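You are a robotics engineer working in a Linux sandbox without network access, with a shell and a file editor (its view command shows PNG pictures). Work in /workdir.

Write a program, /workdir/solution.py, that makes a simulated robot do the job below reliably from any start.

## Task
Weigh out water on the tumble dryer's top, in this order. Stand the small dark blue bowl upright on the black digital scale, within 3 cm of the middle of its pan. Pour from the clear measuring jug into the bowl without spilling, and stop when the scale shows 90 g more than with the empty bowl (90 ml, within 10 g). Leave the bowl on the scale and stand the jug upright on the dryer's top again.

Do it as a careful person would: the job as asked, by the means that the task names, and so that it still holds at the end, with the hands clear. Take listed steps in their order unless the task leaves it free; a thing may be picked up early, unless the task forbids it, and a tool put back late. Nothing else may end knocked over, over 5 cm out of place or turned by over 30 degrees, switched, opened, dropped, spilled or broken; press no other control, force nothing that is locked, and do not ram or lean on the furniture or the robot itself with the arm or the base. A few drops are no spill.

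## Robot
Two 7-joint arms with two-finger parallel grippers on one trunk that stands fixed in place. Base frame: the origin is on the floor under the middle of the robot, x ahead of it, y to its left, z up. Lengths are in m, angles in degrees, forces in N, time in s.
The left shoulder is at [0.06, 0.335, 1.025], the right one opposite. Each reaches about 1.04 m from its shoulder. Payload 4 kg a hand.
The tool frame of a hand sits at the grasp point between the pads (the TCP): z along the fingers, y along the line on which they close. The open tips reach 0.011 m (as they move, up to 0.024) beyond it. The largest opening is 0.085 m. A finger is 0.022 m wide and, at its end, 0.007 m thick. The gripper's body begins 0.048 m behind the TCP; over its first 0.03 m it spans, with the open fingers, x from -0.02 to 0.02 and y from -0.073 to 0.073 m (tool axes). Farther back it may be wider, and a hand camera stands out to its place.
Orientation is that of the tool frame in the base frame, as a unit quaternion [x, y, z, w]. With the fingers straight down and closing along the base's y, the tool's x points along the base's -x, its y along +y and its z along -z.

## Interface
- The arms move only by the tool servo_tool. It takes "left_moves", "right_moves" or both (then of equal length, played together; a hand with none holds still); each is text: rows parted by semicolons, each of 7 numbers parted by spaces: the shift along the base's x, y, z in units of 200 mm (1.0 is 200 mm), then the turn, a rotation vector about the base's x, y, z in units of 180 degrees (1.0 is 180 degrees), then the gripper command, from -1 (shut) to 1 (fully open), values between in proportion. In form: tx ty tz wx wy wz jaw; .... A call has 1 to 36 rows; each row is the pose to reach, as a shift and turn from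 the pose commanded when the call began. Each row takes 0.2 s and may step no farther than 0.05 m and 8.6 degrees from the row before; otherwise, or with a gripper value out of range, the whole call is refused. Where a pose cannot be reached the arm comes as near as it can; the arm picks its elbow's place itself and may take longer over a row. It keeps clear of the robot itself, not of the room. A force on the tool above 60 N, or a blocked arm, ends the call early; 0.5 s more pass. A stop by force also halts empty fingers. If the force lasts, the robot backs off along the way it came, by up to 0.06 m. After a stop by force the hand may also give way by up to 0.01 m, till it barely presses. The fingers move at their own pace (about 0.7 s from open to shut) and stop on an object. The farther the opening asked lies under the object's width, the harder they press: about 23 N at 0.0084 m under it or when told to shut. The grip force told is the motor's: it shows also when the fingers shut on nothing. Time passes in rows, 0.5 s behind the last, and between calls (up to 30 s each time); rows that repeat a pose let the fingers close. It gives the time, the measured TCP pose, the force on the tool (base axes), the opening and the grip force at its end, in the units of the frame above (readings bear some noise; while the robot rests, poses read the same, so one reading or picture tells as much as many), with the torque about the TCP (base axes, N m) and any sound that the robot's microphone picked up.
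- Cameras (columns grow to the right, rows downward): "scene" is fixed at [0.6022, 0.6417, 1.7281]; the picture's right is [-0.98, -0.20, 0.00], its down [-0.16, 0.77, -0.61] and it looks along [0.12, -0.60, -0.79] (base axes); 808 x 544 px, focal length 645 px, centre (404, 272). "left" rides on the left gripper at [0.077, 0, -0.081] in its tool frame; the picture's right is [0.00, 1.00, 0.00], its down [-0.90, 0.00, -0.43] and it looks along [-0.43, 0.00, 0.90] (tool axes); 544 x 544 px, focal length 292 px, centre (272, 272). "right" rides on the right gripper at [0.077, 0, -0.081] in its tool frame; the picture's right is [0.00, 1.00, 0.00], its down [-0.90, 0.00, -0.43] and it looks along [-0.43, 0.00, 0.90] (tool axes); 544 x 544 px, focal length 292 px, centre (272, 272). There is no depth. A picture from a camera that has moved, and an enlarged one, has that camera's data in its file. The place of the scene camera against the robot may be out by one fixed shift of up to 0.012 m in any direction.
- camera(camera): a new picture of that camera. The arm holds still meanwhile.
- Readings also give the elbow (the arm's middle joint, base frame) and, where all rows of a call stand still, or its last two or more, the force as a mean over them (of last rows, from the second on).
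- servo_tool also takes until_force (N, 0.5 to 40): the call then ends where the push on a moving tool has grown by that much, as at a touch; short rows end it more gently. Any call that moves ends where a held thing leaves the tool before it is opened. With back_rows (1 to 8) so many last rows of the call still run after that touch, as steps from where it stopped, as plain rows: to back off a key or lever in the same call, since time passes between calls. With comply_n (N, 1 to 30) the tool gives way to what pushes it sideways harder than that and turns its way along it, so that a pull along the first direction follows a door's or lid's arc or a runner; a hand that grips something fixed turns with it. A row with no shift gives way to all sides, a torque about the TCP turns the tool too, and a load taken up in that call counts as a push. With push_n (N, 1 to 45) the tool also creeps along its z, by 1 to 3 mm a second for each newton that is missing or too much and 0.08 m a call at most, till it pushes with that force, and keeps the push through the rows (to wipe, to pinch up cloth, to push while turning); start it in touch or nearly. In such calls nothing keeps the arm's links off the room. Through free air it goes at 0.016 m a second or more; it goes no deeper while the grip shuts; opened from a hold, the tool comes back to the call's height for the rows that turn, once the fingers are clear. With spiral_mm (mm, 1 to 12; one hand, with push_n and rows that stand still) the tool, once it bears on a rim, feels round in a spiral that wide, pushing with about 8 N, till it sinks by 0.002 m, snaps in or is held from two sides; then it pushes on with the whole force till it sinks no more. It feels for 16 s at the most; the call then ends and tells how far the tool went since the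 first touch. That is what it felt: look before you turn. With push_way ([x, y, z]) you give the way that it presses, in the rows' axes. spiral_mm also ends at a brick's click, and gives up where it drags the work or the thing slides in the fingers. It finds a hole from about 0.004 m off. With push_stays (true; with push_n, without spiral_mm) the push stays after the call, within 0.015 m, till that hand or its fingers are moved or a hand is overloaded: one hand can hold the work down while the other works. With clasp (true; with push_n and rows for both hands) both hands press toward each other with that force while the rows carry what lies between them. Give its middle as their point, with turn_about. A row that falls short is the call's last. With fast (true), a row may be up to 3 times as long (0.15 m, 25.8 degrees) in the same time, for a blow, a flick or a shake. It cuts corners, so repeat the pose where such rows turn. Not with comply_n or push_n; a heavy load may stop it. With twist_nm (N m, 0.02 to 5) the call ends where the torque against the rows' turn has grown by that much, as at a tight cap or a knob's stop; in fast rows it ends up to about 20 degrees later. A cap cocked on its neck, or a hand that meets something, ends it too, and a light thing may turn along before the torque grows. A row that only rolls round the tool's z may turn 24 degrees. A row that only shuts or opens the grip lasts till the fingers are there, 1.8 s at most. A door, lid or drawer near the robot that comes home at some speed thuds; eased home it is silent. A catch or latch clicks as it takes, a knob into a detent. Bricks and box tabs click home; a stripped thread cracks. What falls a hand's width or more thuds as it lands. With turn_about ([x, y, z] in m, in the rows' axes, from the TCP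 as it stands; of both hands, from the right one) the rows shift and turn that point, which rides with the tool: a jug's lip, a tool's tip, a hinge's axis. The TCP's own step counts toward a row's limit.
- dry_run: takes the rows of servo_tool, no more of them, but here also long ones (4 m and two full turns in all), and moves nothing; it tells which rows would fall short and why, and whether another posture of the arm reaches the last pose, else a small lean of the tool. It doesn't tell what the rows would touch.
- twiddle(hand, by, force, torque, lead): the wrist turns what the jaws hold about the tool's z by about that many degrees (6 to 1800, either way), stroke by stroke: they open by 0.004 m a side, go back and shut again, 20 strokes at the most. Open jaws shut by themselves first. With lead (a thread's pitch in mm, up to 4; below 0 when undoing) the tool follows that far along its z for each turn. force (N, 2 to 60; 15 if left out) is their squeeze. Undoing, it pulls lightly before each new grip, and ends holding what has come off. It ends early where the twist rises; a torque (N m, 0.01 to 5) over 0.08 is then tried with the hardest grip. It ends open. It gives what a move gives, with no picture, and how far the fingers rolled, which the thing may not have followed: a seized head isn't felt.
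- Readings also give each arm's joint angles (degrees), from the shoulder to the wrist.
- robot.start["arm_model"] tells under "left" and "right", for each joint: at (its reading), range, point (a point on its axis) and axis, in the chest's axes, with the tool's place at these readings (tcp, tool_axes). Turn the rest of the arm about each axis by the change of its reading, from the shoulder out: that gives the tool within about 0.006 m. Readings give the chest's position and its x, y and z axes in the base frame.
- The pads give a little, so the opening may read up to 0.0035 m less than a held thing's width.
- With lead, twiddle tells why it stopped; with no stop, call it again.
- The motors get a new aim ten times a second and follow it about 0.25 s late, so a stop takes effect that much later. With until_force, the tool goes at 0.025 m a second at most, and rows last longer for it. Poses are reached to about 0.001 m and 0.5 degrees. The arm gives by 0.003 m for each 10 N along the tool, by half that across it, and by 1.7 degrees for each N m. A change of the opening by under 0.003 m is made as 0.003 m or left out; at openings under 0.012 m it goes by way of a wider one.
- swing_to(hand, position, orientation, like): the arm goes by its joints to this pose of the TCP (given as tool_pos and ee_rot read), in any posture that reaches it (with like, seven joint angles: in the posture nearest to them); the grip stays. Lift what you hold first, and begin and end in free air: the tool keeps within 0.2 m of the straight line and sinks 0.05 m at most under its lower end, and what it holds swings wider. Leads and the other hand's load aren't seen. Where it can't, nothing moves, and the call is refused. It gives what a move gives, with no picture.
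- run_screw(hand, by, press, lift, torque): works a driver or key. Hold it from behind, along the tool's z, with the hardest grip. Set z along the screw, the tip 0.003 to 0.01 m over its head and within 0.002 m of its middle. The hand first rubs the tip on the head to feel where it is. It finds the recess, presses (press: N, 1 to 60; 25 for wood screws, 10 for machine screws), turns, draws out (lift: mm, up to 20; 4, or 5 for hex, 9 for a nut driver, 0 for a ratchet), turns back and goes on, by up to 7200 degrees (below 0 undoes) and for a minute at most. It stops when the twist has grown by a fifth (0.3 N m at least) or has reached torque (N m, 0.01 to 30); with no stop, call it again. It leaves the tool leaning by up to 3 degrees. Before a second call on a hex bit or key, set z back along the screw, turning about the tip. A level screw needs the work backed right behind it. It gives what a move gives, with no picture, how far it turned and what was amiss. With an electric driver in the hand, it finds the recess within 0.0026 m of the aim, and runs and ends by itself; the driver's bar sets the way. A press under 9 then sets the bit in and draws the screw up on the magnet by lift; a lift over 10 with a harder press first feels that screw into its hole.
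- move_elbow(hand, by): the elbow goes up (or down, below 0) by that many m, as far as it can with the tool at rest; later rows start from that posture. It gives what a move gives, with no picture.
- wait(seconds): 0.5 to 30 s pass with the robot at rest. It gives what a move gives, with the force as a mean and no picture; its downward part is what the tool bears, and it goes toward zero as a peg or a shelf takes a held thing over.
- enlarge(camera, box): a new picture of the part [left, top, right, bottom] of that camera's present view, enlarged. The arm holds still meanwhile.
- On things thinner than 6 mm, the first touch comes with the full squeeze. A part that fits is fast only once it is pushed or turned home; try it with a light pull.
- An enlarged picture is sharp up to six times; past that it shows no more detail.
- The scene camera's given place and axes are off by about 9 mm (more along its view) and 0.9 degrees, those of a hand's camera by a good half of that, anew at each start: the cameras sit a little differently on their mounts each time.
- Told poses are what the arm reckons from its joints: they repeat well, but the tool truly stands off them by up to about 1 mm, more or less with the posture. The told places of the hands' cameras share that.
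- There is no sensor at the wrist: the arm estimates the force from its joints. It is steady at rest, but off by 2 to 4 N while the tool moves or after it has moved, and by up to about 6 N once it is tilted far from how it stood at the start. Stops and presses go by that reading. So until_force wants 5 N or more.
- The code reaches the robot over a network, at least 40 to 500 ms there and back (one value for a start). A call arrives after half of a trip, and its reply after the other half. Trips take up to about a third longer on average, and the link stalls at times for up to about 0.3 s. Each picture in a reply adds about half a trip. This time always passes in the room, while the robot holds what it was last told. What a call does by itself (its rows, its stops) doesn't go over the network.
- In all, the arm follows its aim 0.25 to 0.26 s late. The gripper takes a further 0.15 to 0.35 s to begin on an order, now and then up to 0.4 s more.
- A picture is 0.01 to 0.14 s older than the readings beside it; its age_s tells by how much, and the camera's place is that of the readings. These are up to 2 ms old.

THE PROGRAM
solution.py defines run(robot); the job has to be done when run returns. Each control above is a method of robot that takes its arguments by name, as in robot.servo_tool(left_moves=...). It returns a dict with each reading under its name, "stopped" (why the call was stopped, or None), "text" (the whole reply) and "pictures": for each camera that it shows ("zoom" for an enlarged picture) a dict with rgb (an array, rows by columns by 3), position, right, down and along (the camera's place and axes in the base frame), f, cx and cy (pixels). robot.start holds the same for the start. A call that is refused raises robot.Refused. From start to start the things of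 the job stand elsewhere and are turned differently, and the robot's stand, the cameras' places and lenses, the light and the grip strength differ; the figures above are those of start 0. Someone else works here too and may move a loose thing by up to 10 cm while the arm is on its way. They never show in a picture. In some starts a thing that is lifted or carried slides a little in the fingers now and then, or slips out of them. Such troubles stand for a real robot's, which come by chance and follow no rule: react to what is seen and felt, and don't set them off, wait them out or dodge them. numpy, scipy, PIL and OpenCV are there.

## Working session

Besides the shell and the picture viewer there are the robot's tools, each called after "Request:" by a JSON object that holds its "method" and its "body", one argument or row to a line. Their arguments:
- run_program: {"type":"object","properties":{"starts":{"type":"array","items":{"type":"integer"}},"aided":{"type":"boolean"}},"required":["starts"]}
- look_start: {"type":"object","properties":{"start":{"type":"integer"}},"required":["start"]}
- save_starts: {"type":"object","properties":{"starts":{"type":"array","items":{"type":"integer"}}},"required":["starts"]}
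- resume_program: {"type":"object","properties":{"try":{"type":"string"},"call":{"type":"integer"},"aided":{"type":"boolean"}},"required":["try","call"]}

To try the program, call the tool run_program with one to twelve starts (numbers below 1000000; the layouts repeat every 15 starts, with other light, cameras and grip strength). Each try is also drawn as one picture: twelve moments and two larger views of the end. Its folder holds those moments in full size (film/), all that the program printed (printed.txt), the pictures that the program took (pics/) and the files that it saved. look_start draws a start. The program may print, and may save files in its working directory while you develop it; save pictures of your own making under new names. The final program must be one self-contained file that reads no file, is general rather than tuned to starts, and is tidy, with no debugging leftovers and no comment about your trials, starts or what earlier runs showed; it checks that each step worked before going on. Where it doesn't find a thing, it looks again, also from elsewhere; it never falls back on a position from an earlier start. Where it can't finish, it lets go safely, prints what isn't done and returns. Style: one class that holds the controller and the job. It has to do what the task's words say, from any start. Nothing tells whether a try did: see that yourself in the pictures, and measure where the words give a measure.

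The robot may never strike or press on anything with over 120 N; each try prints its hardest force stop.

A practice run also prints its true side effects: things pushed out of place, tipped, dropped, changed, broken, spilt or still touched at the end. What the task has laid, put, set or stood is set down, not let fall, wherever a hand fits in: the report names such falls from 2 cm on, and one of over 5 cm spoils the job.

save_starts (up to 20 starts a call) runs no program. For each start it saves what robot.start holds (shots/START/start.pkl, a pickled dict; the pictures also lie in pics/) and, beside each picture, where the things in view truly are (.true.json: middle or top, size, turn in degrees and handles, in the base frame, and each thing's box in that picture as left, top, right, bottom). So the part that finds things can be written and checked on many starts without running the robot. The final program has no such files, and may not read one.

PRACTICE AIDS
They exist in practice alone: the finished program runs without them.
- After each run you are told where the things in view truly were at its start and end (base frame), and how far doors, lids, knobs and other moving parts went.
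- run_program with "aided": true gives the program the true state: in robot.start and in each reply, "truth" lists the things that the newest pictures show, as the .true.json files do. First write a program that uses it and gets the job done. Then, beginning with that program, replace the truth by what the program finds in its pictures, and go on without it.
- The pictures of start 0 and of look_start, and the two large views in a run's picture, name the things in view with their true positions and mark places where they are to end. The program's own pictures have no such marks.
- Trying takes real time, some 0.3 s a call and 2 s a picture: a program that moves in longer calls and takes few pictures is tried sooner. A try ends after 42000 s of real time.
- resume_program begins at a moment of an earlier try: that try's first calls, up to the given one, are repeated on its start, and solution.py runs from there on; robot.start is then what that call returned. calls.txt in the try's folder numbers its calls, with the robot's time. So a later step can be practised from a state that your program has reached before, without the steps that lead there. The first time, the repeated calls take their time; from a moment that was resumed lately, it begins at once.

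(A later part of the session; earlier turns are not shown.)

```bash
cd /workdir && sed -n 1,420p solution.py
```

```text
"""Weigh out water: stand the bowl on the scale, pour 90 g from the jug, stand the jug again.

The left hand carries the bowl and then watches the scale; the right hand works the jug.
Things are found by fitting their outlines to the edges in the hand cameras' pictures.
Lengths are in m, angles in degrees, poses are 4 x 4 matrices in the base frame.
"""
from itertools import product

import cv2
import numpy as np
from scipy.spatial.transform import Rotation

UP = np.array([0.0, 0.0, 1.0])

# The job.
TARGET, TOLERANCE = 90, 10

# The robot.
SHOULDER = {'left': np.array([0.06, 0.335, 1.025]), 'right': np.array([0.06, -0.335, 1.025])}
WRIST_LENGTH, WRIST_NEAR, WRIST_FAR = 0.3095, 0.26, 0.70
CAMERA_PLACE, CAMERA_ALONG = (0.077, 0.0, -0.081), (-0.43, 0.0, 0.90)
OPEN = 0.085
POSTURE = {'left': [15, 15, -15, 80, 15, 60, -35], 'right': [-15, 15, 0, 85, 0, 54, 0],
           'handle': [-15, 50, -30, 110, -3, -63, 28]}
VIEWPOINTS = ((0.55, 0.19), (0.67, 0.17), (0.60, 0.29), (0.62, 0.11))

# The things. The scale's x runs from its display to its pan, the jug's from its axis to its handle.
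TOP, PAN = 0.85, 0.868
WORK_MIDDLE, WORK_SPAN = np.array([0.8, 0.0, TOP]), 0.35
SCALE_HALF_WIDTH, DISPLAY_TO_PAN = 0.085, 0.104
BOWL_RADIUS, BOWL_HEIGHT, BOWL_TAPER = 0.044, 0.043, 14
JUG_RADIUS, JUG_HEIGHT, JUG_TAPER, JUG_FOOT, JUG_LIP = 0.058, 0.145, 4, 0.05, 0.073
HANDLE_HOLD, HANDLE_PITCH, HANDLE_SAG = np.array([0.095, 0.0, 0.094]), 32, 3

# Pouring. Tilted by t, the jug has TILT_VOLUME * tan(t) ml less room under its lip than upright;
# of so much EXCESS over the lip, so much RUNS_OUT in one dip.
TILT_VOLUME, BRIM = 560.0, 0.150
EXCESS = np.linspace(1, 400, 400)
RUNS_OUT = EXCESS - (EXCESS ** -1.5 + 2.84e-4) ** (-2 / 3)
CLEARANCE, CARRYING_TILT, STEEPEST = 0.013, 15, 75

# The display's digits 0 to 9, as bitmaps of 20 rows by 16 columns.
DIGITS = ('00000ff01ff81e7c3c3c3c1c381e381e381e781e781e381e381e3c1e3c1c3c3c1ffc0ff807f00000',
          '000003e00fe03fe03fe011e001e001e001e001e001e001e001e001e001e001e007f03ffe3ffe0000',
          '01800ff03ff83efc7c3c383c003c003c007c00f801f007e00f801f003e003c007ffc7ffe7ffe0000',
          '00000ff01ff83ffc3c3c381e001c003c01f803f003f8007c001e001e381e7c1e3f7e1ffc0ff80000',
          '0000007800f801f803f803f807380f380e381c3838383838787c7fff7fff007c0038003800380000',
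          '00003ffc3ffc3c003800380038003ff07ff87ffc3c3c001e001e001e301e783c7ffc3ff81ff00000',
          '01800ff01ff83e7c3c3c3800780079e07ff87ffc7c3c783c781e781e781c3c3c3e7c1ff80ff00000',
          '00007ffc7ffc03fc003c0078007000f001e001e003c003c00780078007800f000f000f000f000000',
          '01801ff03ff83c3c783c783c783c3c3c1ff80ff03ff83c3c781e781e781e783e7c3c3ffc1ff00000',
          '01000ff03ff83e78783c783c781c781e783e7c3e3ffe1ffe071e001c003c383c3ef83ff81fe00300')


# ---------------------------------------------------------------- geometry

def unit(vector):
    return np.asarray(vector, float) / np.linalg.norm(vector)


def heading(angle):
    angle = np.radians(angle)
    return np.stack([np.cos(angle), np.sin(angle), 0 * angle], -1)


def azimuth(vector):
    return np.degrees(np.arctan2(vector[1], vector[0]))


def wrap(angle):
    return (angle + 180) % 360 - 180


def turn(axis, angle):
    return Rotation.from_rotvec(unit(axis) * np.radians(angle)).as_matrix()


def frame(z, towards_x):
    z = unit(z)
    y = unit(np.cross(z, towards_x))
    return np.column_stack([np.cross(y, z), y, z])


def pose(place, axes=np.eye(3)):
    matrix = np.eye(4)
    matrix[:3, :3], matrix[:3, 3] = axes, place
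    return matrix


def raised(start, height):
    return pose(UP * height) @ start


def carried(by, points):
    return np.asarray(points) @ by[:3, :3].T + by[:3, 3]


def apart(one, other):
    return np.linalg.norm((one - other)[:2])


def change(start, goal):
    """Shift and rotation vector (radians) from one pose to another, in the base's axes."""
    return goal[:3, 3] - start[:3, 3], Rotation.from_matrix(goal[:3, :3] @ start[:3, :3].T).as_rotvec()


def viewing(eye, target, picture_top=(1, 0, 0)):
    """The tool pose that puts the hand's camera at the eye, looking at the target."""
    camera = pose(CAMERA_PLACE, frame(CAMERA_ALONG, (1, 0, 0)))
    return pose(eye, frame(np.subtract(target, eye), picture_top)) @ np.linalg.inv(camera)


def rim_pinch(around, lean, radius, height, taper, overlap):
    """A grip on a vessel's wall, relative to its foot; the tool leans along the rim."""
    out = heading(around)
    down = -UP * np.cos(np.radians(taper)) - out * np.sin(np.radians(taper))
    along = np.cross(UP, out) * np.sign(lean)
    fingers = down * np.cos(np.radians(lean)) + along * np.sin(np.radians(abs(lean)))
    place = out * radius + UP * height + down * np.cos(np.radians(lean)) * overlap / 2
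    return pose(place + fingers * (overlap / 2 - 0.023), frame(fingers, along))


def handle_grip(jug, short=0.0):
    """The tool pose that holds the handle's bar from its side, or that stops so far short of it."""
    fingers = np.array([0, np.cos(np.radians(HANDLE_PITCH)), -np.sin(np.radians(HANDLE_PITCH))])
    return jug @ pose(HANDLE_HOLD - (0.008 + short) * fingers, frame(fingers, UP))


def tipped(jug, tilt, about=(-JUG_FOOT, 0, 0)):
    """The jug's pose when it leans towards its spout, about one of its points."""
    return jug @ pose(about, turn((0, 1, 0), -tilt)) @ pose(np.negative(about))


def holding(jug):
    """The tool pose that bears the jug in this pose, though it sags in the grip."""
    return handle_grip(tipped(jug, -HANDLE_SAG, HANDLE_HOLD))


def pouring(bowl, scale, tilt):
    """The tool pose at this tilt: the jug leans over its foot's edge, which stays beside the scale,
    till its lip is over the bowl's middle; its wall just clears the dryer, the scale and the bowl."""
    way = scale[:3, 1]
    axes = turn(np.cross(UP, way), tilt) @ frame(UP, -way)
    lip = np.array([-JUG_LIP, 0, JUG_HEIGHT])
    wall = axes @ (lip - [-JUG_FOOT, 0, 0])
    run, rise = wall @ way, wall[2]
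    edge = (bowl - scale[:3, 3]) @ way + SCALE_HALF_WIDTH
    short = max(0, edge + 0.022 - run)
    height = max(TOP + rise, PAN + (edge - short) * rise / run, PAN + BOWL_HEIGHT + (BOWL_RADIUS - short) * rise / run)
    place = np.r_[(bowl - short * way)[:2], height + CLEARANCE]
    return holding(pose(place - axes @ lip, axes))


def wrist_reach(hand, tool):
    return np.linalg.norm(tool[:3, 3] - WRIST_LENGTH * tool[:3, 2] - SHOULDER[hand])


# ---------------------------------------------------------------- outlines, as lists of short strokes

def strokes(points):
    return np.stack([points[:-1], points[1:]], 1)


def ring(radius, height, count=48):
    return strokes(heading(np.linspace(0, 360, count + 1)) * radius / np.cos(np.pi / count) + UP * height)


def water_ring(level, count=48):
    return ring(0.0476 + 0.055 * level, level, count)


def jug_rim(wider=0.0):
    angles = np.r_[0:150:7.5, 150:210:5, 210:361:7.5]
    spout = np.interp(abs(angles - 180), [0, 5, 10, 15, 25, 35], [0.0118, 0.0108, 0.008, 0.005, 0.0015, 0])
    return strokes(heading(angles) * (JUG_RADIUS + spout + wider)[:, None] + UP * JUG_HEIGHT)


def jug_handle():
    out = np.array([62, 69, 76, 83, 89, 94, 95.5, 95.5, 95, 94.5]) / 1000
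    up = np.array([134, 134, 134, 133, 129, 120, 105, 85, 65, 45]) / 1000
    return np.concatenate([strokes(np.c_[out, np.full(len(out), side), up]) for side in (-0.0105, 0.0105)])


def open_pads():
    """The edges of the open fingers' pads that the hand's camera sees, in the tool frame."""
    ends = [((-10.1, 42.5, -21.7), (-10.1, 42.5, 8), 7), ((-7.1, 42.5, 12), (7.1, 42.5, 12), 5),
            ((10.1, 44.9, -21.7), (10.1, 44.9, 9), 7), ((10.1, 44.9, 11), (10.1, 48.9, 11), 4),
            ((10.1, 49.9, -21.7), (10.1, 49.9, 9), 7), ((10.1, 44.9, -23.7), (10.1, 49.9, -23.7), 4)]
    pad = np.concatenate([strokes(np.linspace(*edge)) for edge in ends]) / 1000
    return np.concatenate([pad, pad * [1, -1, 1]])


# ---------------------------------------------------------------- pictures

def analysed(picture):
    """The picture with its blueness and its edges (their doubled directions, weak ones shortened)."""
    tones = np.log(cv2.GaussianBlur(picture['rgb'].astype(np.float32), (0, 0), 0.7) + 12)
    blue = tones[..., 2] - tones[..., 0]
    slopes = [(cv2.Sobel(layer, cv2.CV_32F, 1, 0) + 1j * cv2.Sobel(layer, cv2.CV_32F, 0, 1)) / 8
              for layer in (tones.mean(2), 2 * blue)]
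    edges = -sum(slope ** 2 for slope in slopes) / (sum(abs(slope) ** 2 for slope in slopes) + 0.012 ** 2)
    return dict(picture, blue=blue, edges=np.dstack([edges.real, edges.imag]).astype(np.float32))


def project(picture, points):
    axes = np.array([picture['right'], picture['down'], picture['along']], np.float32)
    seen = (points - picture['position']).astype(np.float32) @ axes.T
    middle = np.array([picture['cx'] - 0.5, picture['cy'] - 0.5], np.float32)
    return seen[..., :2] * (np.float32(picture['f']) / np.maximum(seen[..., 2:], 1e-3)) + middle


def sample(layer, pixels):
    return cv2.remap(layer, pixels, None, cv2.INTER_LINEAR)


def lattice(middle, spans, step):
    ticks = [np.arange(-span, span + step / 2, step) for span in spans]
    return middle + np.stack(np.meshgrid(*ticks), -1).reshape(-1, 3)


def support(picture, outlines, slack):
    """How well the picture's edges run along each of the outlines, within the slack: 1 at best."""
    distance = np.linalg.norm(outlines[len(outlines) // 2].mean((0, 1)) - picture['position'])
    edges = cv2.GaussianBlur(picture['edges'], (0, 0), max(0.5, slack * picture['f'] / distance))
    ends = project(picture, outlines)
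    seen = sample(edges, ends.mean(2))
    across, down = np.moveaxis(ends[:, :, 1] - ends[:, :, 0], -1, 0)
    agreement = seen[..., 0] * (across ** 2 - down ** 2) + seen[..., 1] * 2 * across * down
    return (agreement / (across ** 2 + down ** 2 + 1e-9)).mean(1)


def fit(picture, outline, near, spans, steps):
    """The place near a guess where an outline fits best, and its support there."""
    for step in steps:
        places = lattice(near, spans, step)
        scores = support(picture, places[:, None, None] + outline, 0.6 * step)
        near, spans = places[scores.argmax()], np.minimum(spans, 1.5 * step)
    return near, scores.max()


def round_places(picture, places, radius, height):
    """The likeliest of these places for a vessel with such a rim, and their support."""
    scores = support(picture, places[:, None, None] + ring(radius, height, 24), 0.0015)
    best = np.argsort(-scores)[:4000]
    return places[best], scores[best]


def bluer_within(picture, places, inner, outer, height, contrast):
    """How much of the contrast in blueness shows between two circles about each place: 1 at most."""
    within, around = (sample(picture['blue'], project(picture, places[:, None] + ring(radius, height, 24)[:, 0]))
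                      for radius in (inner, outer))
    return np.clip((within - around) / contrast, -1, 1).mean(1)


def find_pads(picture):
    """By how much the camera sits off its told place, in the tool's axes."""
    axes, place = picture['tool'][:3, :3], picture['tool'][:3, 3]
    seen, score = fit(picture, open_pads() @ axes.T, place, [0.018] * 3, (0.002, 0.0007, 0.0002))
    return (place - seen) @ axes if score > 0.6 else None


def find_bowl(picture, scale, near=WORK_MIDDLE, span=WORK_SPAN):
    """The middle of the bowl's foot, on the dryer or on the scale."""
    places = lattice(near, (span, span, 0), 0.004)
    ahead, aside, _ = carried(np.linalg.inv(scale), places).T
    places[:, 2] = np.where((abs(ahead + 0.018) < 0.11) & (abs(aside) < SCALE_HALF_WIDTH), PAN, TOP)
    places, scores = round_places(picture, places, BOWL_RADIUS, BOWL_HEIGHT)
    scores = (scores + bluer_within(picture, places, 0.036, 0.062, BOWL_HEIGHT, 0.25)) / 2
    if scores.max() < 0.52:
        return None
    rim = np.concatenate([ring(BOWL_RADIUS + wider, BOWL_HEIGHT) for wider in (-0.002, 0.001)])
    return fit(picture, rim, places[scores.argmax()], (0.004, 0.004, 0), (0.001, 0.0004))[0]


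def find_jug(picture, near=WORK_MIDDLE, span=WORK_SPAN):
    """The middle of the upright jug's foot, by its rim and the bluish disc of water under it."""
    places, scores = round_places(picture, lattice(near, (span, span, 0), 0.004), JUG_RADIUS, JUG_HEIGHT)
    water = [support(picture, places[:, None, None] + water_ring(level, 24), 0.0015)
             + bluer_within(picture, places, 0.047, 0.058, level, 0.05) for level in np.arange(0.04, 0.12, 0.006)]
    scores = (scores + np.max(water, 0)) / 3
    return places[scores.argmax()] if scores.max() > 0.5 else None


def measure_jug(picture, foot):
    """The jug's pose and its water level, from a close picture from above."""
    foot, _ = fit(picture, ring(JUG_RADIUS, JUG_HEIGHT), foot, (0.012, 0.012, 0), (0.002, 0.0007))
    angles = np.arange(0.0, 360.0, 1.0)
    marks = np.concatenate([jug_handle(), jug_rim()[20:32]])
    scores = support(picture, np.stack([foot + marks @ turn(UP, angle).T for angle in angles]), 0.001)
    angle = angles[scores.argmax()]
    rim = np.concatenate([jug_rim(-0.001), jug_rim(0.001)]) @ turn(UP, angle).T
    foot, score = fit(picture, rim, foot, [0.003] * 3, (0.001, 0.0004))
    if score < 0.45 or scores.max() < 1.2 * scores[abs(wrap(angles - angle)) > 20].max():
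        return None
    levels = np.arange(0.03, 0.125, 0.0005)
    level = levels[support(picture, np.stack([foot + water_ring(level) for level in levels]), 0.0005).argmax()]
    return pose([foot[0], foot[1], TOP], turn(UP, angle)), level


def from_above(picture, plane, rows, columns, step):
    """The picture in grey as it lies in a plane, with the plane's x upward."""
    ahead, left = np.meshgrid(*[((count - 1) / 2 - np.arange(count)) * step for count in (rows, columns)],
                              indexing='ij')
    points = carried(plane, np.stack([ahead, left, 0 * left], -1))
    return sample(cv2.cvtColor(picture['rgb'], cv2.COLOR_RGB2GRAY), project(picture, points))


def find_display(picture, near=WORK_MIDDLE, span=WORK_SPAN):
    """The pose of the scale's display: a bright oblong of 60 by 24 mm at the pan's height."""
    middle, size = np.array([near[0], near[1], PAN]), int(span * 2000)
    grey = from_above(picture, pose(middle), size, size, 0.001)
    display, least = None, 12
    for threshold in range(25, 250, 12):
        for border in cv2.findContours(np.uint8(grey > threshold), cv2.RETR_LIST, cv2.CHAIN_APPROX_NONE)[0]:
            area = cv2.contourArea(border)
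            if not 900 < area < 1800:
                continue
            corners = cv2.boxPoints(cv2.minAreaRect(border))
            short, long = sorted(np.diff(corners[:3], axis=0), key=np.linalg.norm)
            height, width = np.linalg.norm(short), np.linalg.norm(long)
            misfit = abs(width - 59) + 2 * abs(height - 23) + 30 * (1 - area / (width * height))
            if misfit < least:
                left, ahead = ((size - 1) / 2 - corners.mean(0)) / 1000
                angle = wrap(-2 * azimuth(long)) / 2
                display, least = pose(middle + [ahead, left, 0], turn(UP, angle)), misfit
    return display


def display_ink(picture, display):
    """The display's face, squared up and evenly lit: 1 where it is black."""
    grey = from_above(picture, display, 144, 288, 0.00025)
    lit = grey > (np.percentile(grey, 10) + np.percentile(grey[40:104, 40:248], 85)) / 2
    borders = cv2.findContours(np.uint8(lit), cv2.RETR_EXTERNAL, cv2.CHAIN_APPROX_NONE)[0]
    border = max(borders, key=cv2.contourArea)[:, 0].astype(np.float32)
    corners = np.array([border[np.argmax(border @ way)] for way in ((-1, -1), (1, -1), (1, 1), (-1, 1))])
    square = cv2.getPerspectiveTransform(corners, np.array([[0, 0], [239, 0], [239, 95], [0, 95]], np.float32))
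    face = cv2.warpPerspective(grey, square, (240, 96))[4:-4, 4:-4]
    ink = 1 - face / (cv2.morphologyEx(face, cv2.MORPH_CLOSE, np.ones((27, 27))) + 1.0)
    blank, black = np.percentile(ink, [30, 96])
    return np.clip((ink - blank) / (black - blank + 1e-6), 0, 1).astype(np.float32)


def glyph(bitmap):
    bits = np.unpackbits(np.frombuffer(bytes.fromhex(bitmap), np.uint8)).reshape(20, 16)
    return cv2.GaussianBlur(cv2.resize(bits.astype(np.float32), (32, 40)), (0, 0), 0.7)


def read_display(picture, display):
    """The grams shown; the digits stand at an even pitch to the left of the letter g."""
    ink = display_ink(picture, display)
    letters = [box for box in cv2.connectedComponentsWithStats(np.uint8(ink > 0.5))[2][1:] if box[3] > 40]
    if not letters:
        return None
    left, top, width, height, _ = max(letters, key=lambda box: box[0])
    ink, shown = cv2.GaussianBlur(ink, (0, 0), 1.0), ''
    for place in range(3):
        across, down = 0.756 * height / 32, height / 40
        column, row = left + width / 2 - height * (1.15 + 0.756 * place), top + 0.26 * height
        window = np.array([[across, 0, column - 0.5 - 20.5 * across], [0, down, row - 0.5 - 24.5 * down]])
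        slot = cv2.warpAffine(ink, window, (42, 50), flags=cv2.INTER_LINEAR | cv2.WARP_INVERSE_MAP)
        if (slot[5:-5, 5:-5] > 0.5).mean() < 0.08:
            break
        scores = [cv2.matchTemplate(slot, glyph(bitmap), cv2.TM_CCOEFF_NORMED).max() for bitmap in DIGITS]
        if max(scores) < 0.8:
            return None
        shown = str(np.argmax(scores)) + shown
    return int(shown) if shown else None


class WaterWeigher:
    """Controls both arms and does the job with them."""

    def __init__(self, robot):
        self.robot = robot
        self.state = robot.start
        self.aim = {hand: self.tool(hand) for hand in SHOULDER}
        self.gap = {hand: OPEN for hand in SHOULDER}
        self.camera_offset = {hand: np.zeros(3) for hand in SHOULDER}
        self.scale = None       # pose of the middle of the pan
        self.bowl = None        # middle of the bowl's foot
        self.jug = None         # pose in which the jug last stood
        self.level = None       # height of the water in the jug
        self.station = None     # the bowl and the scale as they stood when the jug was lifted
        self.tilt = 0.0         # how far the held jug is tilted
        self.grams = None       # last reading of the scale
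        self.tare = None        # its reading with the empty bowl

    # ------------------------------------------------------------ moving

    def tool(self, hand):
        return pose(self.state[hand + '_tool_pos'], Rotation.from_quat(self.state[hand + '_ee_rot']).as_matrix())

    def rows(self, hand, poses):
        jaw = 2 * self.gap[hand] / OPEN - 1
        changes = (change(self.aim[hand], goal) for goal in poses)
        rows = (np.r_[shift / 0.2, rotation / np.pi, jaw] for shift, rotation in changes)
        return {hand + '_moves': ';'.join(' '.join('%.6f' % value for value in row) for row in rows)}

    def reachable(self, hand, poses):
        return 'every row is in reach' in self.robot.dry_run(**self.rows(hand, poses))['text']

    def play(self, hand, poses, **stops):
        """Run through the poses, one a row; tell whether the hand got to the last."""
        for first in range(0, len(poses), 36):
            part = poses[first:first + 36]
            self.state = self.robot.servo_tool(**self.rows(hand, part), **stops)
            off = np.linalg.norm(self.tool(hand)[:3, 3] - part[-1][:3, 3])
            if self.state['stopped'] or 'out of reach' in self.state['text'] or off > 0.012:
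                self.aim[hand] = self.tool(hand)
                return False
            self.aim[hand] = part[-1]
        return True

    def move(self, hand, *goals, speed=0.15, spin=30, **stops):
        """Go straight from goal to goal, at no more than so many m and degrees a second."""
        poses = [self.aim[hand]]
        for goal in goals:
            start = poses[-1]
            shift, rotation = change(start, goal)
            seconds = max(np.linalg.norm(shift) / speed, np.degrees(np.linalg.norm(rotation)) / spin)
```

```bash
cd /workdir && sed -n 420,804p solution.py
```

```text
            seconds = max(np.linalg.norm(shift) / speed, np.degrees(np.linalg.norm(rotation)) / spin)
            for part in np.linspace(0, 1, int(seconds / 0.2) + 2)[1:]:
                axes = Rotation.from_rotvec(rotation * part).as_matrix() @ start[:3, :3]
                poses.append(pose(start[:3, 3] + shift * part, axes))
        return self.play(hand, poses[1:], **stops)

    def swing(self, hand, goal, posture):
        """Go by the joints into a known posture, or else straight."""
        try:
            self.state = self.robot.swing_to(hand=hand, position=goal[:3, 3].tolist(), like=POSTURE[posture],
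                                             orientation=Rotation.from_matrix(goal[:3, :3]).as_quat().tolist())
            self.aim[hand] = self.tool(hand) if self.state['stopped'] else goal
        except self.robot.Refused:
            self.move(hand, goal)

    def set_gap(self, hand, gap):
        self.gap[hand] = gap
        self.play(hand, [self.aim[hand]] * 4)

    def holds(self, hand, thinnest=0.002, thickest=0.015):
        return thinnest < self.state[hand + '_finger_gap'] < thickest

    def lower(self, hand, goal):
        """Lower what the hand holds till it stands, which it should do at the goal."""
        self.move(hand, raised(goal, -0.002), speed=0.015, until_force=16)

    def park(self, hand, viewpoint=VIEWPOINTS[0]):
        """Take the empty hand up and out of the way, open, looking down on its side of the dryer."""
        side = 1 if hand == 'left' else -1
        ahead, aside = viewpoint
        goal = viewing([ahead, side * aside, 1.29], [ahead + 0.12, side * (aside - 0.02), TOP])
        if self.aim[hand][2, 3] < 1.08:
            self.move(hand, raised(self.aim[hand], 1.09 - self.aim[hand][2, 3]))
        if self.gap[hand] < OPEN:
            self.set_gap(hand, OPEN)
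        if not np.allclose(self.aim[hand], goal, atol=0.005):
            self.swing(hand, goal, hand)

    # ------------------------------------------------------------ looking

    def prepared(self, hand, picture):
        tool = self.tool(hand)
        place = np.asarray(picture['position']) + tool[:3, :3] @ self.camera_offset[hand]
        return analysed(dict(picture, hand=hand, tool=tool, position=place))

    def picture(self, hand):
        return self.prepared(hand, self.robot.camera(camera=hand)['pictures'][hand])

    def enlarged(self, picture, target, radius):
        """A new, enlarged picture of what lies about the target in a hand's present view."""
        half = picture['f'] * radius / np.linalg.norm(target - picture['position'])
        size = np.array(picture['rgb'].shape[1::-1])
        middle = np.clip(project(picture, target), 20, size - 20)
        box = np.r_[np.maximum(middle - half, 0), np.minimum(middle + half, size)].astype(int).tolist()
        reply = self.robot.enlarge(camera=picture['hand'], box=box)
        return self.prepared(picture['hand'], reply['pictures']['zoom'])

    def survey(self, hand, find, what):
        """Look from one viewpoint after another till the finder gives something."""
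        for viewpoint in VIEWPOINTS:
            self.park(hand, viewpoint)
            found = find(self.picture(hand))
            if found is not None:
                return found
        raise RuntimeError(what + ' could not be seen')

    def weigh(self, picture):
        """Find the scale in a hand's present view and read it till two readings agree."""
        display, before = find_display(picture), None
        for _ in range(0 if display is None else 6):
            close = self.enlarged(picture, display[:3, 3], 0.06)
            seen = find_display(close, display[:3, 3], 0.05)
            grams = None if seen is None else read_display(close, seen)
            if grams is not None and before is not None and abs(grams - before) <= 1:
                self.scale, self.grams = seen @ pose([DISPLAY_TO_PAN, 0, 0]), grams
                return grams
            before = grams
        return None

    def see_scale_and_bowl(self, picture):
        if self.weigh(picture) is None:
            return None
        self.bowl = find_bowl(picture, self.scale)
        return self.bowl

    def see_jug(self, picture):
        """Find the jug in the right hand's present view, go over it and measure it."""
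        foot = find_jug(picture)
        for _ in range(4):
            if foot is None:
                break
            self.move('right', viewing(foot + [-0.08, -0.01, 0.40], foot + [-0.03, 0, 0.10]))
            picture, before = self.picture('right'), foot
            foot = find_jug(picture, before, 0.13)
            if foot is not None and apart(foot, before) < 0.02:
                found = measure_jug(self.enlarged(picture, foot + UP * 0.11, 0.125), foot)
                if found is not None:
                    self.jug, self.level = found
                    return self.jug
        return None

    # ------------------------------------------------------------ carrying by the rim

    def first_reachable(self, hand, options):
        """Of (cost, path) options, the cheapest path that the arm can follow from above."""
        for _, path in sorted(options, key=lambda option: option[0])[:40:3]:
            if self.reachable(hand, [raised(path[0], 0.06), *path, raised(path[-1], 0.06)]):
                return path
        raise RuntimeError('the %s hand finds no grip within its reach' % hand)

    def pinch(self, hand, grip):
        """Come down over a rim and shut the fingers on it; tell whether they hold it."""
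        if not self.move(hand, grip, speed=0.06, until_force=10):
            return False
        self.set_gap(hand, 0)
        return self.holds(hand)

    def let_go_of_rim(self, hand):
        self.set_gap(hand, 0.03)
        self.move(hand, raised(self.aim[hand], 0.07), speed=0.08)

    # ------------------------------------------------------------ the bowl

    def bowl_centred(self, within):
        return self.bowl[2] == PAN and apart(self.bowl, self.scale[:3, 3]) < within

    def plan_bowl_grip(self):
        """A pinch on the bowl's wall, as upright as the reach allows, from the side away from the jug."""
        options = []
        for lean, around in product((20, -20, 30, -30, 40, -40, 50, -50, 58, -58), range(0, 360, 5)):
            grip = rim_pinch(around, lean, BOWL_RADIUS - 0.003, BOWL_HEIGHT, BOWL_TAPER, 0.022)
            path = [pose(foot) @ grip for foot in (self.bowl, self.scale[:3, 3])]
            reach = max(wrist_reach('left', raised(tool, height)) for tool in path for height in (0, 0.07))
            askew = abs(wrap(azimuth(grip[:3, 2]) - azimuth(self.bowl - SHOULDER['left'])))
            options.append((abs(lean) + 0.3 * askew + 1500 * max(0, reach - WRIST_FAR) + 5 * (grip[1, 3] < 0), path))
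        return pose(-self.bowl) @ self.first_reachable('left', options)[0]

    def see_bowl_from(self, tool):
        self.move('left', tool)
        return find_bowl(self.picture('left'), self.scale, self.bowl, 0.13)

    def approach_bowl(self):
        """Bring the fingers over the bowl's rim, following it if it moves; give the grip relative to it."""
        planned_for, back = None, 0.10
        self.gap['left'] = 0.036
        for _ in range(8):
            if planned_for is None or apart(self.bowl, planned_for) > 0.02:
                grip, planned_for = self.plan_bowl_grip(), self.bowl
            seen = self.see_bowl_from(raised(pose(self.bowl) @ grip, 0.01) @ pose([0, 0, -back]))
            if seen is None:
                back += 0.05
                if back > 0.22:
                    break
                continue
            before, self.bowl = self.bowl, seen
            if apart(seen, before) < 0.003:
                # So close, a finger may hide the bowl: only seeing it elsewhere counts against the grip.
                seen = self.see_bowl_from(raised(pose(self.bowl) @ grip, 0.045))
                if seen is None or apart(seen, self.bowl) < 0.012:
                    return grip
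                self.bowl = seen
        return None

    def carry_bowl(self):
        """One go at taking the bowl to the middle of the pan, just clear of the scale."""
        grip = self.approach_bowl()
        if grip is None:
            return
        if self.pinch('left', pose(self.bowl) @ grip):
            lifted = pose([*self.bowl[:2], PAN + 0.016]) @ grip
            if self.move('left', lifted, speed=0.05) and self.holds('left'):
                self.weigh(self.picture('right'))
                goal = pose(self.scale[:3, 3]) @ grip
                if self.move('left', raised(goal, 0.016), speed=0.1) and self.holds('left'):
                    self.lower('left', goal)
            if self.holds('left') and self.aim['left'][2, 3] > lifted[2, 3] - 0.002:
                self.lower('left', raised(self.aim['left'], TOP - PAN - 0.016))
        self.let_go_of_rim('left')

    def centre_bowl(self):
        for _ in range(6):
            self.survey('left', self.see_scale_and_bowl, 'the scale with the bowl')
            if self.bowl_centred(0.015 if self.tare is None else 0.023) and self.grams > 0:
                return
            self.carry_bowl()
        raise RuntimeError('the bowl could not be stood on the scale')

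    # ------------------------------------------------------------ the jug

    def jug_is_there(self):
        """Whether the right hand, about to grip the jug, still sees it where it was measured."""
        outline = np.concatenate([jug_handle(), jug_rim()[::2], water_ring(self.level, 24)]) @ self.jug[:3, :3].T
        seen, score = fit(self.picture('right'), outline, self.jug[:3, 3], (0.03, 0.03, 0), (0.002, 0.001))
        return score > 0.25 and apart(seen, self.jug[:3, 3]) < 0.009

    def handle_at_hand(self, jug):
        return (-115 < azimuth(jug[:3, 0]) < -50 and wrist_reach('right', handle_grip(jug)) < WRIST_FAR
                and wrist_reach('right', handle_grip(jug, 0.08)) > WRIST_NEAR)

    def plan_jug_turn(self):
        """A path that takes the jug by its rim to the scale's side and turns its handle towards the right."""
        foot, facing = self.jug[:3, 3], azimuth(self.jug[:3, 0])
        spot = carried(self.scale, [-0.02, -0.21, TOP - PAN])
        options = []
        for goal, share in product((-90, -75, -60, -105), (1, 0.75, 0.5)):
            angle = wrap(goal - facing)
            stands = [self.jug] + [pose(spot, turn(UP, facing + angle * share * part)) for part in (0, 0.33, 0.67, 1)]
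            for lean, around in product((15, -15, 25, -25, 35, -35), np.r_[50:126:15, -50:-126:-15]):
                grip = rim_pinch(around, lean, JUG_RADIUS, JUG_HEIGHT, JUG_TAPER, 0.03)
                path = [stand @ grip for stand in stands]
                reach = max(wrist_reach('right', raised(tool, 0.06)) for tool in path)
                askew = max(abs(wrap(azimuth(tool[:3, 2]) - 10)) for tool in path)
                far_side = max(0, path[0][0, 3] - max(spot[0] + 0.08, foot[0] - 0.03))
                cost = (0.1 * abs(angle) + 100 * (1 - share) + 0.3 * abs(lean) + 0.3 * abs(goal + 85) + 500 * far_side
                        + 2000 * max(0, reach - WRIST_FAR) + 0.5 * max(0, askew - 60) + 5 * max(0, askew - 90))
                options.append((cost, path))
        return self.first_reachable('right', options)

    def turn_jug(self):
        """One go at turning the jug, lifted a little by its rim."""
        path = self.plan_jug_turn()
        self.gap['right'] = 0.036
        self.move('right', raised(path[0], 0.06))
        if not self.jug_is_there():
            return
        if self.pinch('right', path[0]):
            if self.move('right', raised(path[0], 0.015), speed=0.02) and self.holds('right'):
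                self.move('right', *[raised(tool, 0.015) for tool in path[1:]], speed=0.05, spin=25)
            if self.holds('right'):
                self.lower('right', raised(self.aim['right'], path[0][2, 3] - self.aim['right'][2, 3]))
        self.let_go_of_rim('right')

    def grip_handle(self):
        """One go at shutting the fingers on the handle; tell whether they hold it."""
        before = handle_grip(self.jug, 0.08)
        self.park('right')
        self.gap['right'] = 0.026
        self.swing('right', raised(before, 1.12 - before[2, 3]), 'handle')
        if not (self.move('right', before) and self.jug_is_there()):
            return False
        if self.move('right', handle_grip(self.jug), speed=0.05, until_force=10):
            self.set_gap('right', 0)
            if self.holds('right', 0.0075, 0.0135):
                return True
        self.let_go_of_handle()
        return False

    def let_go_of_handle(self):
        self.set_gap('right', 0.026)
        self.move('right', self.aim['right'] @ pose([0, 0, -0.08]), speed=0.06)

    def take_jug(self):
        for _ in range(8):
            self.survey('right', self.see_jug, 'the jug')
            if not self.handle_at_hand(self.jug):
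                self.turn_jug()
            elif self.grip_handle():
                return
        raise RuntimeError('the jug could not be taken by its handle')

    # ------------------------------------------------------------ pouring

    def holds_jug(self):
        return self.holds('right', 0.0075, 0.02)

    def brimming_tilt(self):
        return np.degrees(np.arctan((BRIM - self.level) / JUG_LIP))

    def carrying_tilt(self):
        """A slight lean, well short of spilling, takes leverage off the fingers."""
        return min(CARRYING_TILT, self.brimming_tilt() / 2)

    def tilt_through(self, tilts):
        """Tilt the jug to each of these angles, one a row; tell whether all went well."""
        done = self.move('right', *[pouring(*self.station, tilt) for tilt in tilts])
        self.tilt = tilts[-1]
        if not done:
            jug = self.tool('right') @ np.linalg.inv(holding(np.eye(4)))
            self.tilt = np.degrees(np.arccos(min(1, jug[2, 2])))
        return done and self.holds_jug()

    def tilt_to(self, tilt, step):
        return self.tilt_through(np.linspace(self.tilt, tilt, int(abs(tilt - self.tilt) / step) + 2)[1:])

    def watch(self):
        """Read the scale from the left, and tell whether the bowl is seen on the middle of the pan."""
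        for eye in ((-0.12, 0.20, 0.24), (-0.07, 0.24, 0.22), (-0.16, 0.24, 0.27)):
            goal = viewing(carried(self.scale, eye), carried(self.scale, (-0.06, 0, 0.01)))
            if apart(self.aim['left'][:3, 3], goal[:3, 3]) > 0.02:
                self.move('left', goal)
            picture = self.picture('left')
            if self.weigh(picture) is not None:
                bowl = find_bowl(picture, self.scale, self.scale[:3, 3], 0.13)
                if bowl is not None:
                    self.bowl = bowl
                    return self.bowl_centred(0.027)
        return False

    def bowl_under_lip(self):
        return self.watch() and apart(self.bowl, self.station[0]) < 0.012

    def lift_jug(self):
        """Lift the jug and bring it to the scale's side; tell whether it came along."""
        self.station, tilt = (self.bowl, self.scale), self.carrying_tilt()
        path = [holding(raised(tipped(self.jug, tilt), 0.015))]
        path += [pouring(*self.station, angle) for angle in np.linspace(tilt, 60, 6)]
        if not self.reachable('right', path):
            raise RuntimeError('the arm cannot tilt the jug over the bowl')
        self.tilt = tilt
        return (self.move('right', path[0], speed=0.03, spin=8) and self.holds_jug()
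                and self.move('right', path[1], speed=0.05, spin=20) and self.holds_jug())

    def pour(self):
        """Pour in short dips, each sized by what the scale showed the one before to bring."""
        room = TILT_VOLUME * np.tan(np.radians(self.brimming_tilt()))
        if not (self.tilt_to(self.brimming_tilt() - 4, 3.0) and self.bowl_under_lip()):
            return
        for dip in range(10):
            before, missing = self.grams, self.tare + TARGET - self.grams
            if missing <= 5:
                return
            portion = min(missing, 17) if dip == 0 else missing if missing <= 30 else min(45, 0.65 * missing)
            tilt = np.degrees(np.arctan((room + np.interp(portion, RUNS_OUT, EXCESS)) / TILT_VOLUME))
            if tilt > STEEPEST:
                raise RuntimeError('no more water comes from the jug')
            down = np.linspace(self.tilt, tilt, max(4, int(np.ceil((tilt - self.tilt) / 2.2))) + 1)[1:]
            if not (self.tilt_through([*down, *[tilt] * 6, tilt - 3.5, tilt - 7]) and self.bowl_under_lip()):
                return
            brought = max(0, self.grams - before)
            excess = np.interp(max(brought, 2), RUNS_OUT, EXCESS)
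            room = TILT_VOLUME * np.tan(np.radians(tilt)) - excess + brought

    def stand_jug(self):
        """Take the jug back to where it stood, right it, set it down and let go."""
        tilt = self.carrying_tilt()
        if self.tilt > tilt and self.holds_jug():
            self.tilt_to(tilt, 4.0)
        if self.tilt > 0 and self.holds_jug():
            way_back = [holding(raised(tipped(self.jug, angle), 0.015)) for angle in (tilt, 0)]
            self.move('right', *way_back, speed=0.05, spin=15)
            self.lower('right', handle_grip(self.jug))
        self.let_go_of_handle()
        self.tilt = 0.0

    # ------------------------------------------------------------ the job

    def weigh_out(self):
        for hand in SHOULDER:
            self.camera_offset[hand] = self.survey(hand, find_pads, 'the %s hand\'s fingers' % hand)
        for _ in range(5):
            self.centre_bowl()
            if self.tare is None:
                self.tare = self.grams
            if self.grams - self.tare >= TARGET - TOLERANCE + 2:
                return
            self.take_jug()
            try:
                if self.watch() and self.lift_jug():
                    self.pour()
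            finally:
                self.stand_jug()
            self.park('left')
            self.survey('right', self.see_jug, 'the jug, standing upright,')
            self.park('right')
        raise RuntimeError('the water could not be poured')

    def run(self):
        try:
            self.weigh_out()
            water = self.grams - self.tare
            if abs(water - TARGET) > TOLERANCE:
                raise RuntimeError('the bowl holds too much')
            print('Done: the bowl stands on the scale with %d g of water, and the jug stands on the dryer.' % water)
        except (RuntimeError, self.robot.Refused) as trouble:
            water = 0 if self.tare is None else self.grams - self.tare
            print('Not done: %s; %d g of %d g are weighed out.' % (trouble, water, TARGET))
            for hand in SHOULDER:
                if self.gap[hand] == 0:
                    self.lower(hand, raised(self.aim[hand], -0.04))
                    self.let_go_of_rim(hand)
                self.park(hand)


def run(robot):
    WaterWeigher(robot).run()
```

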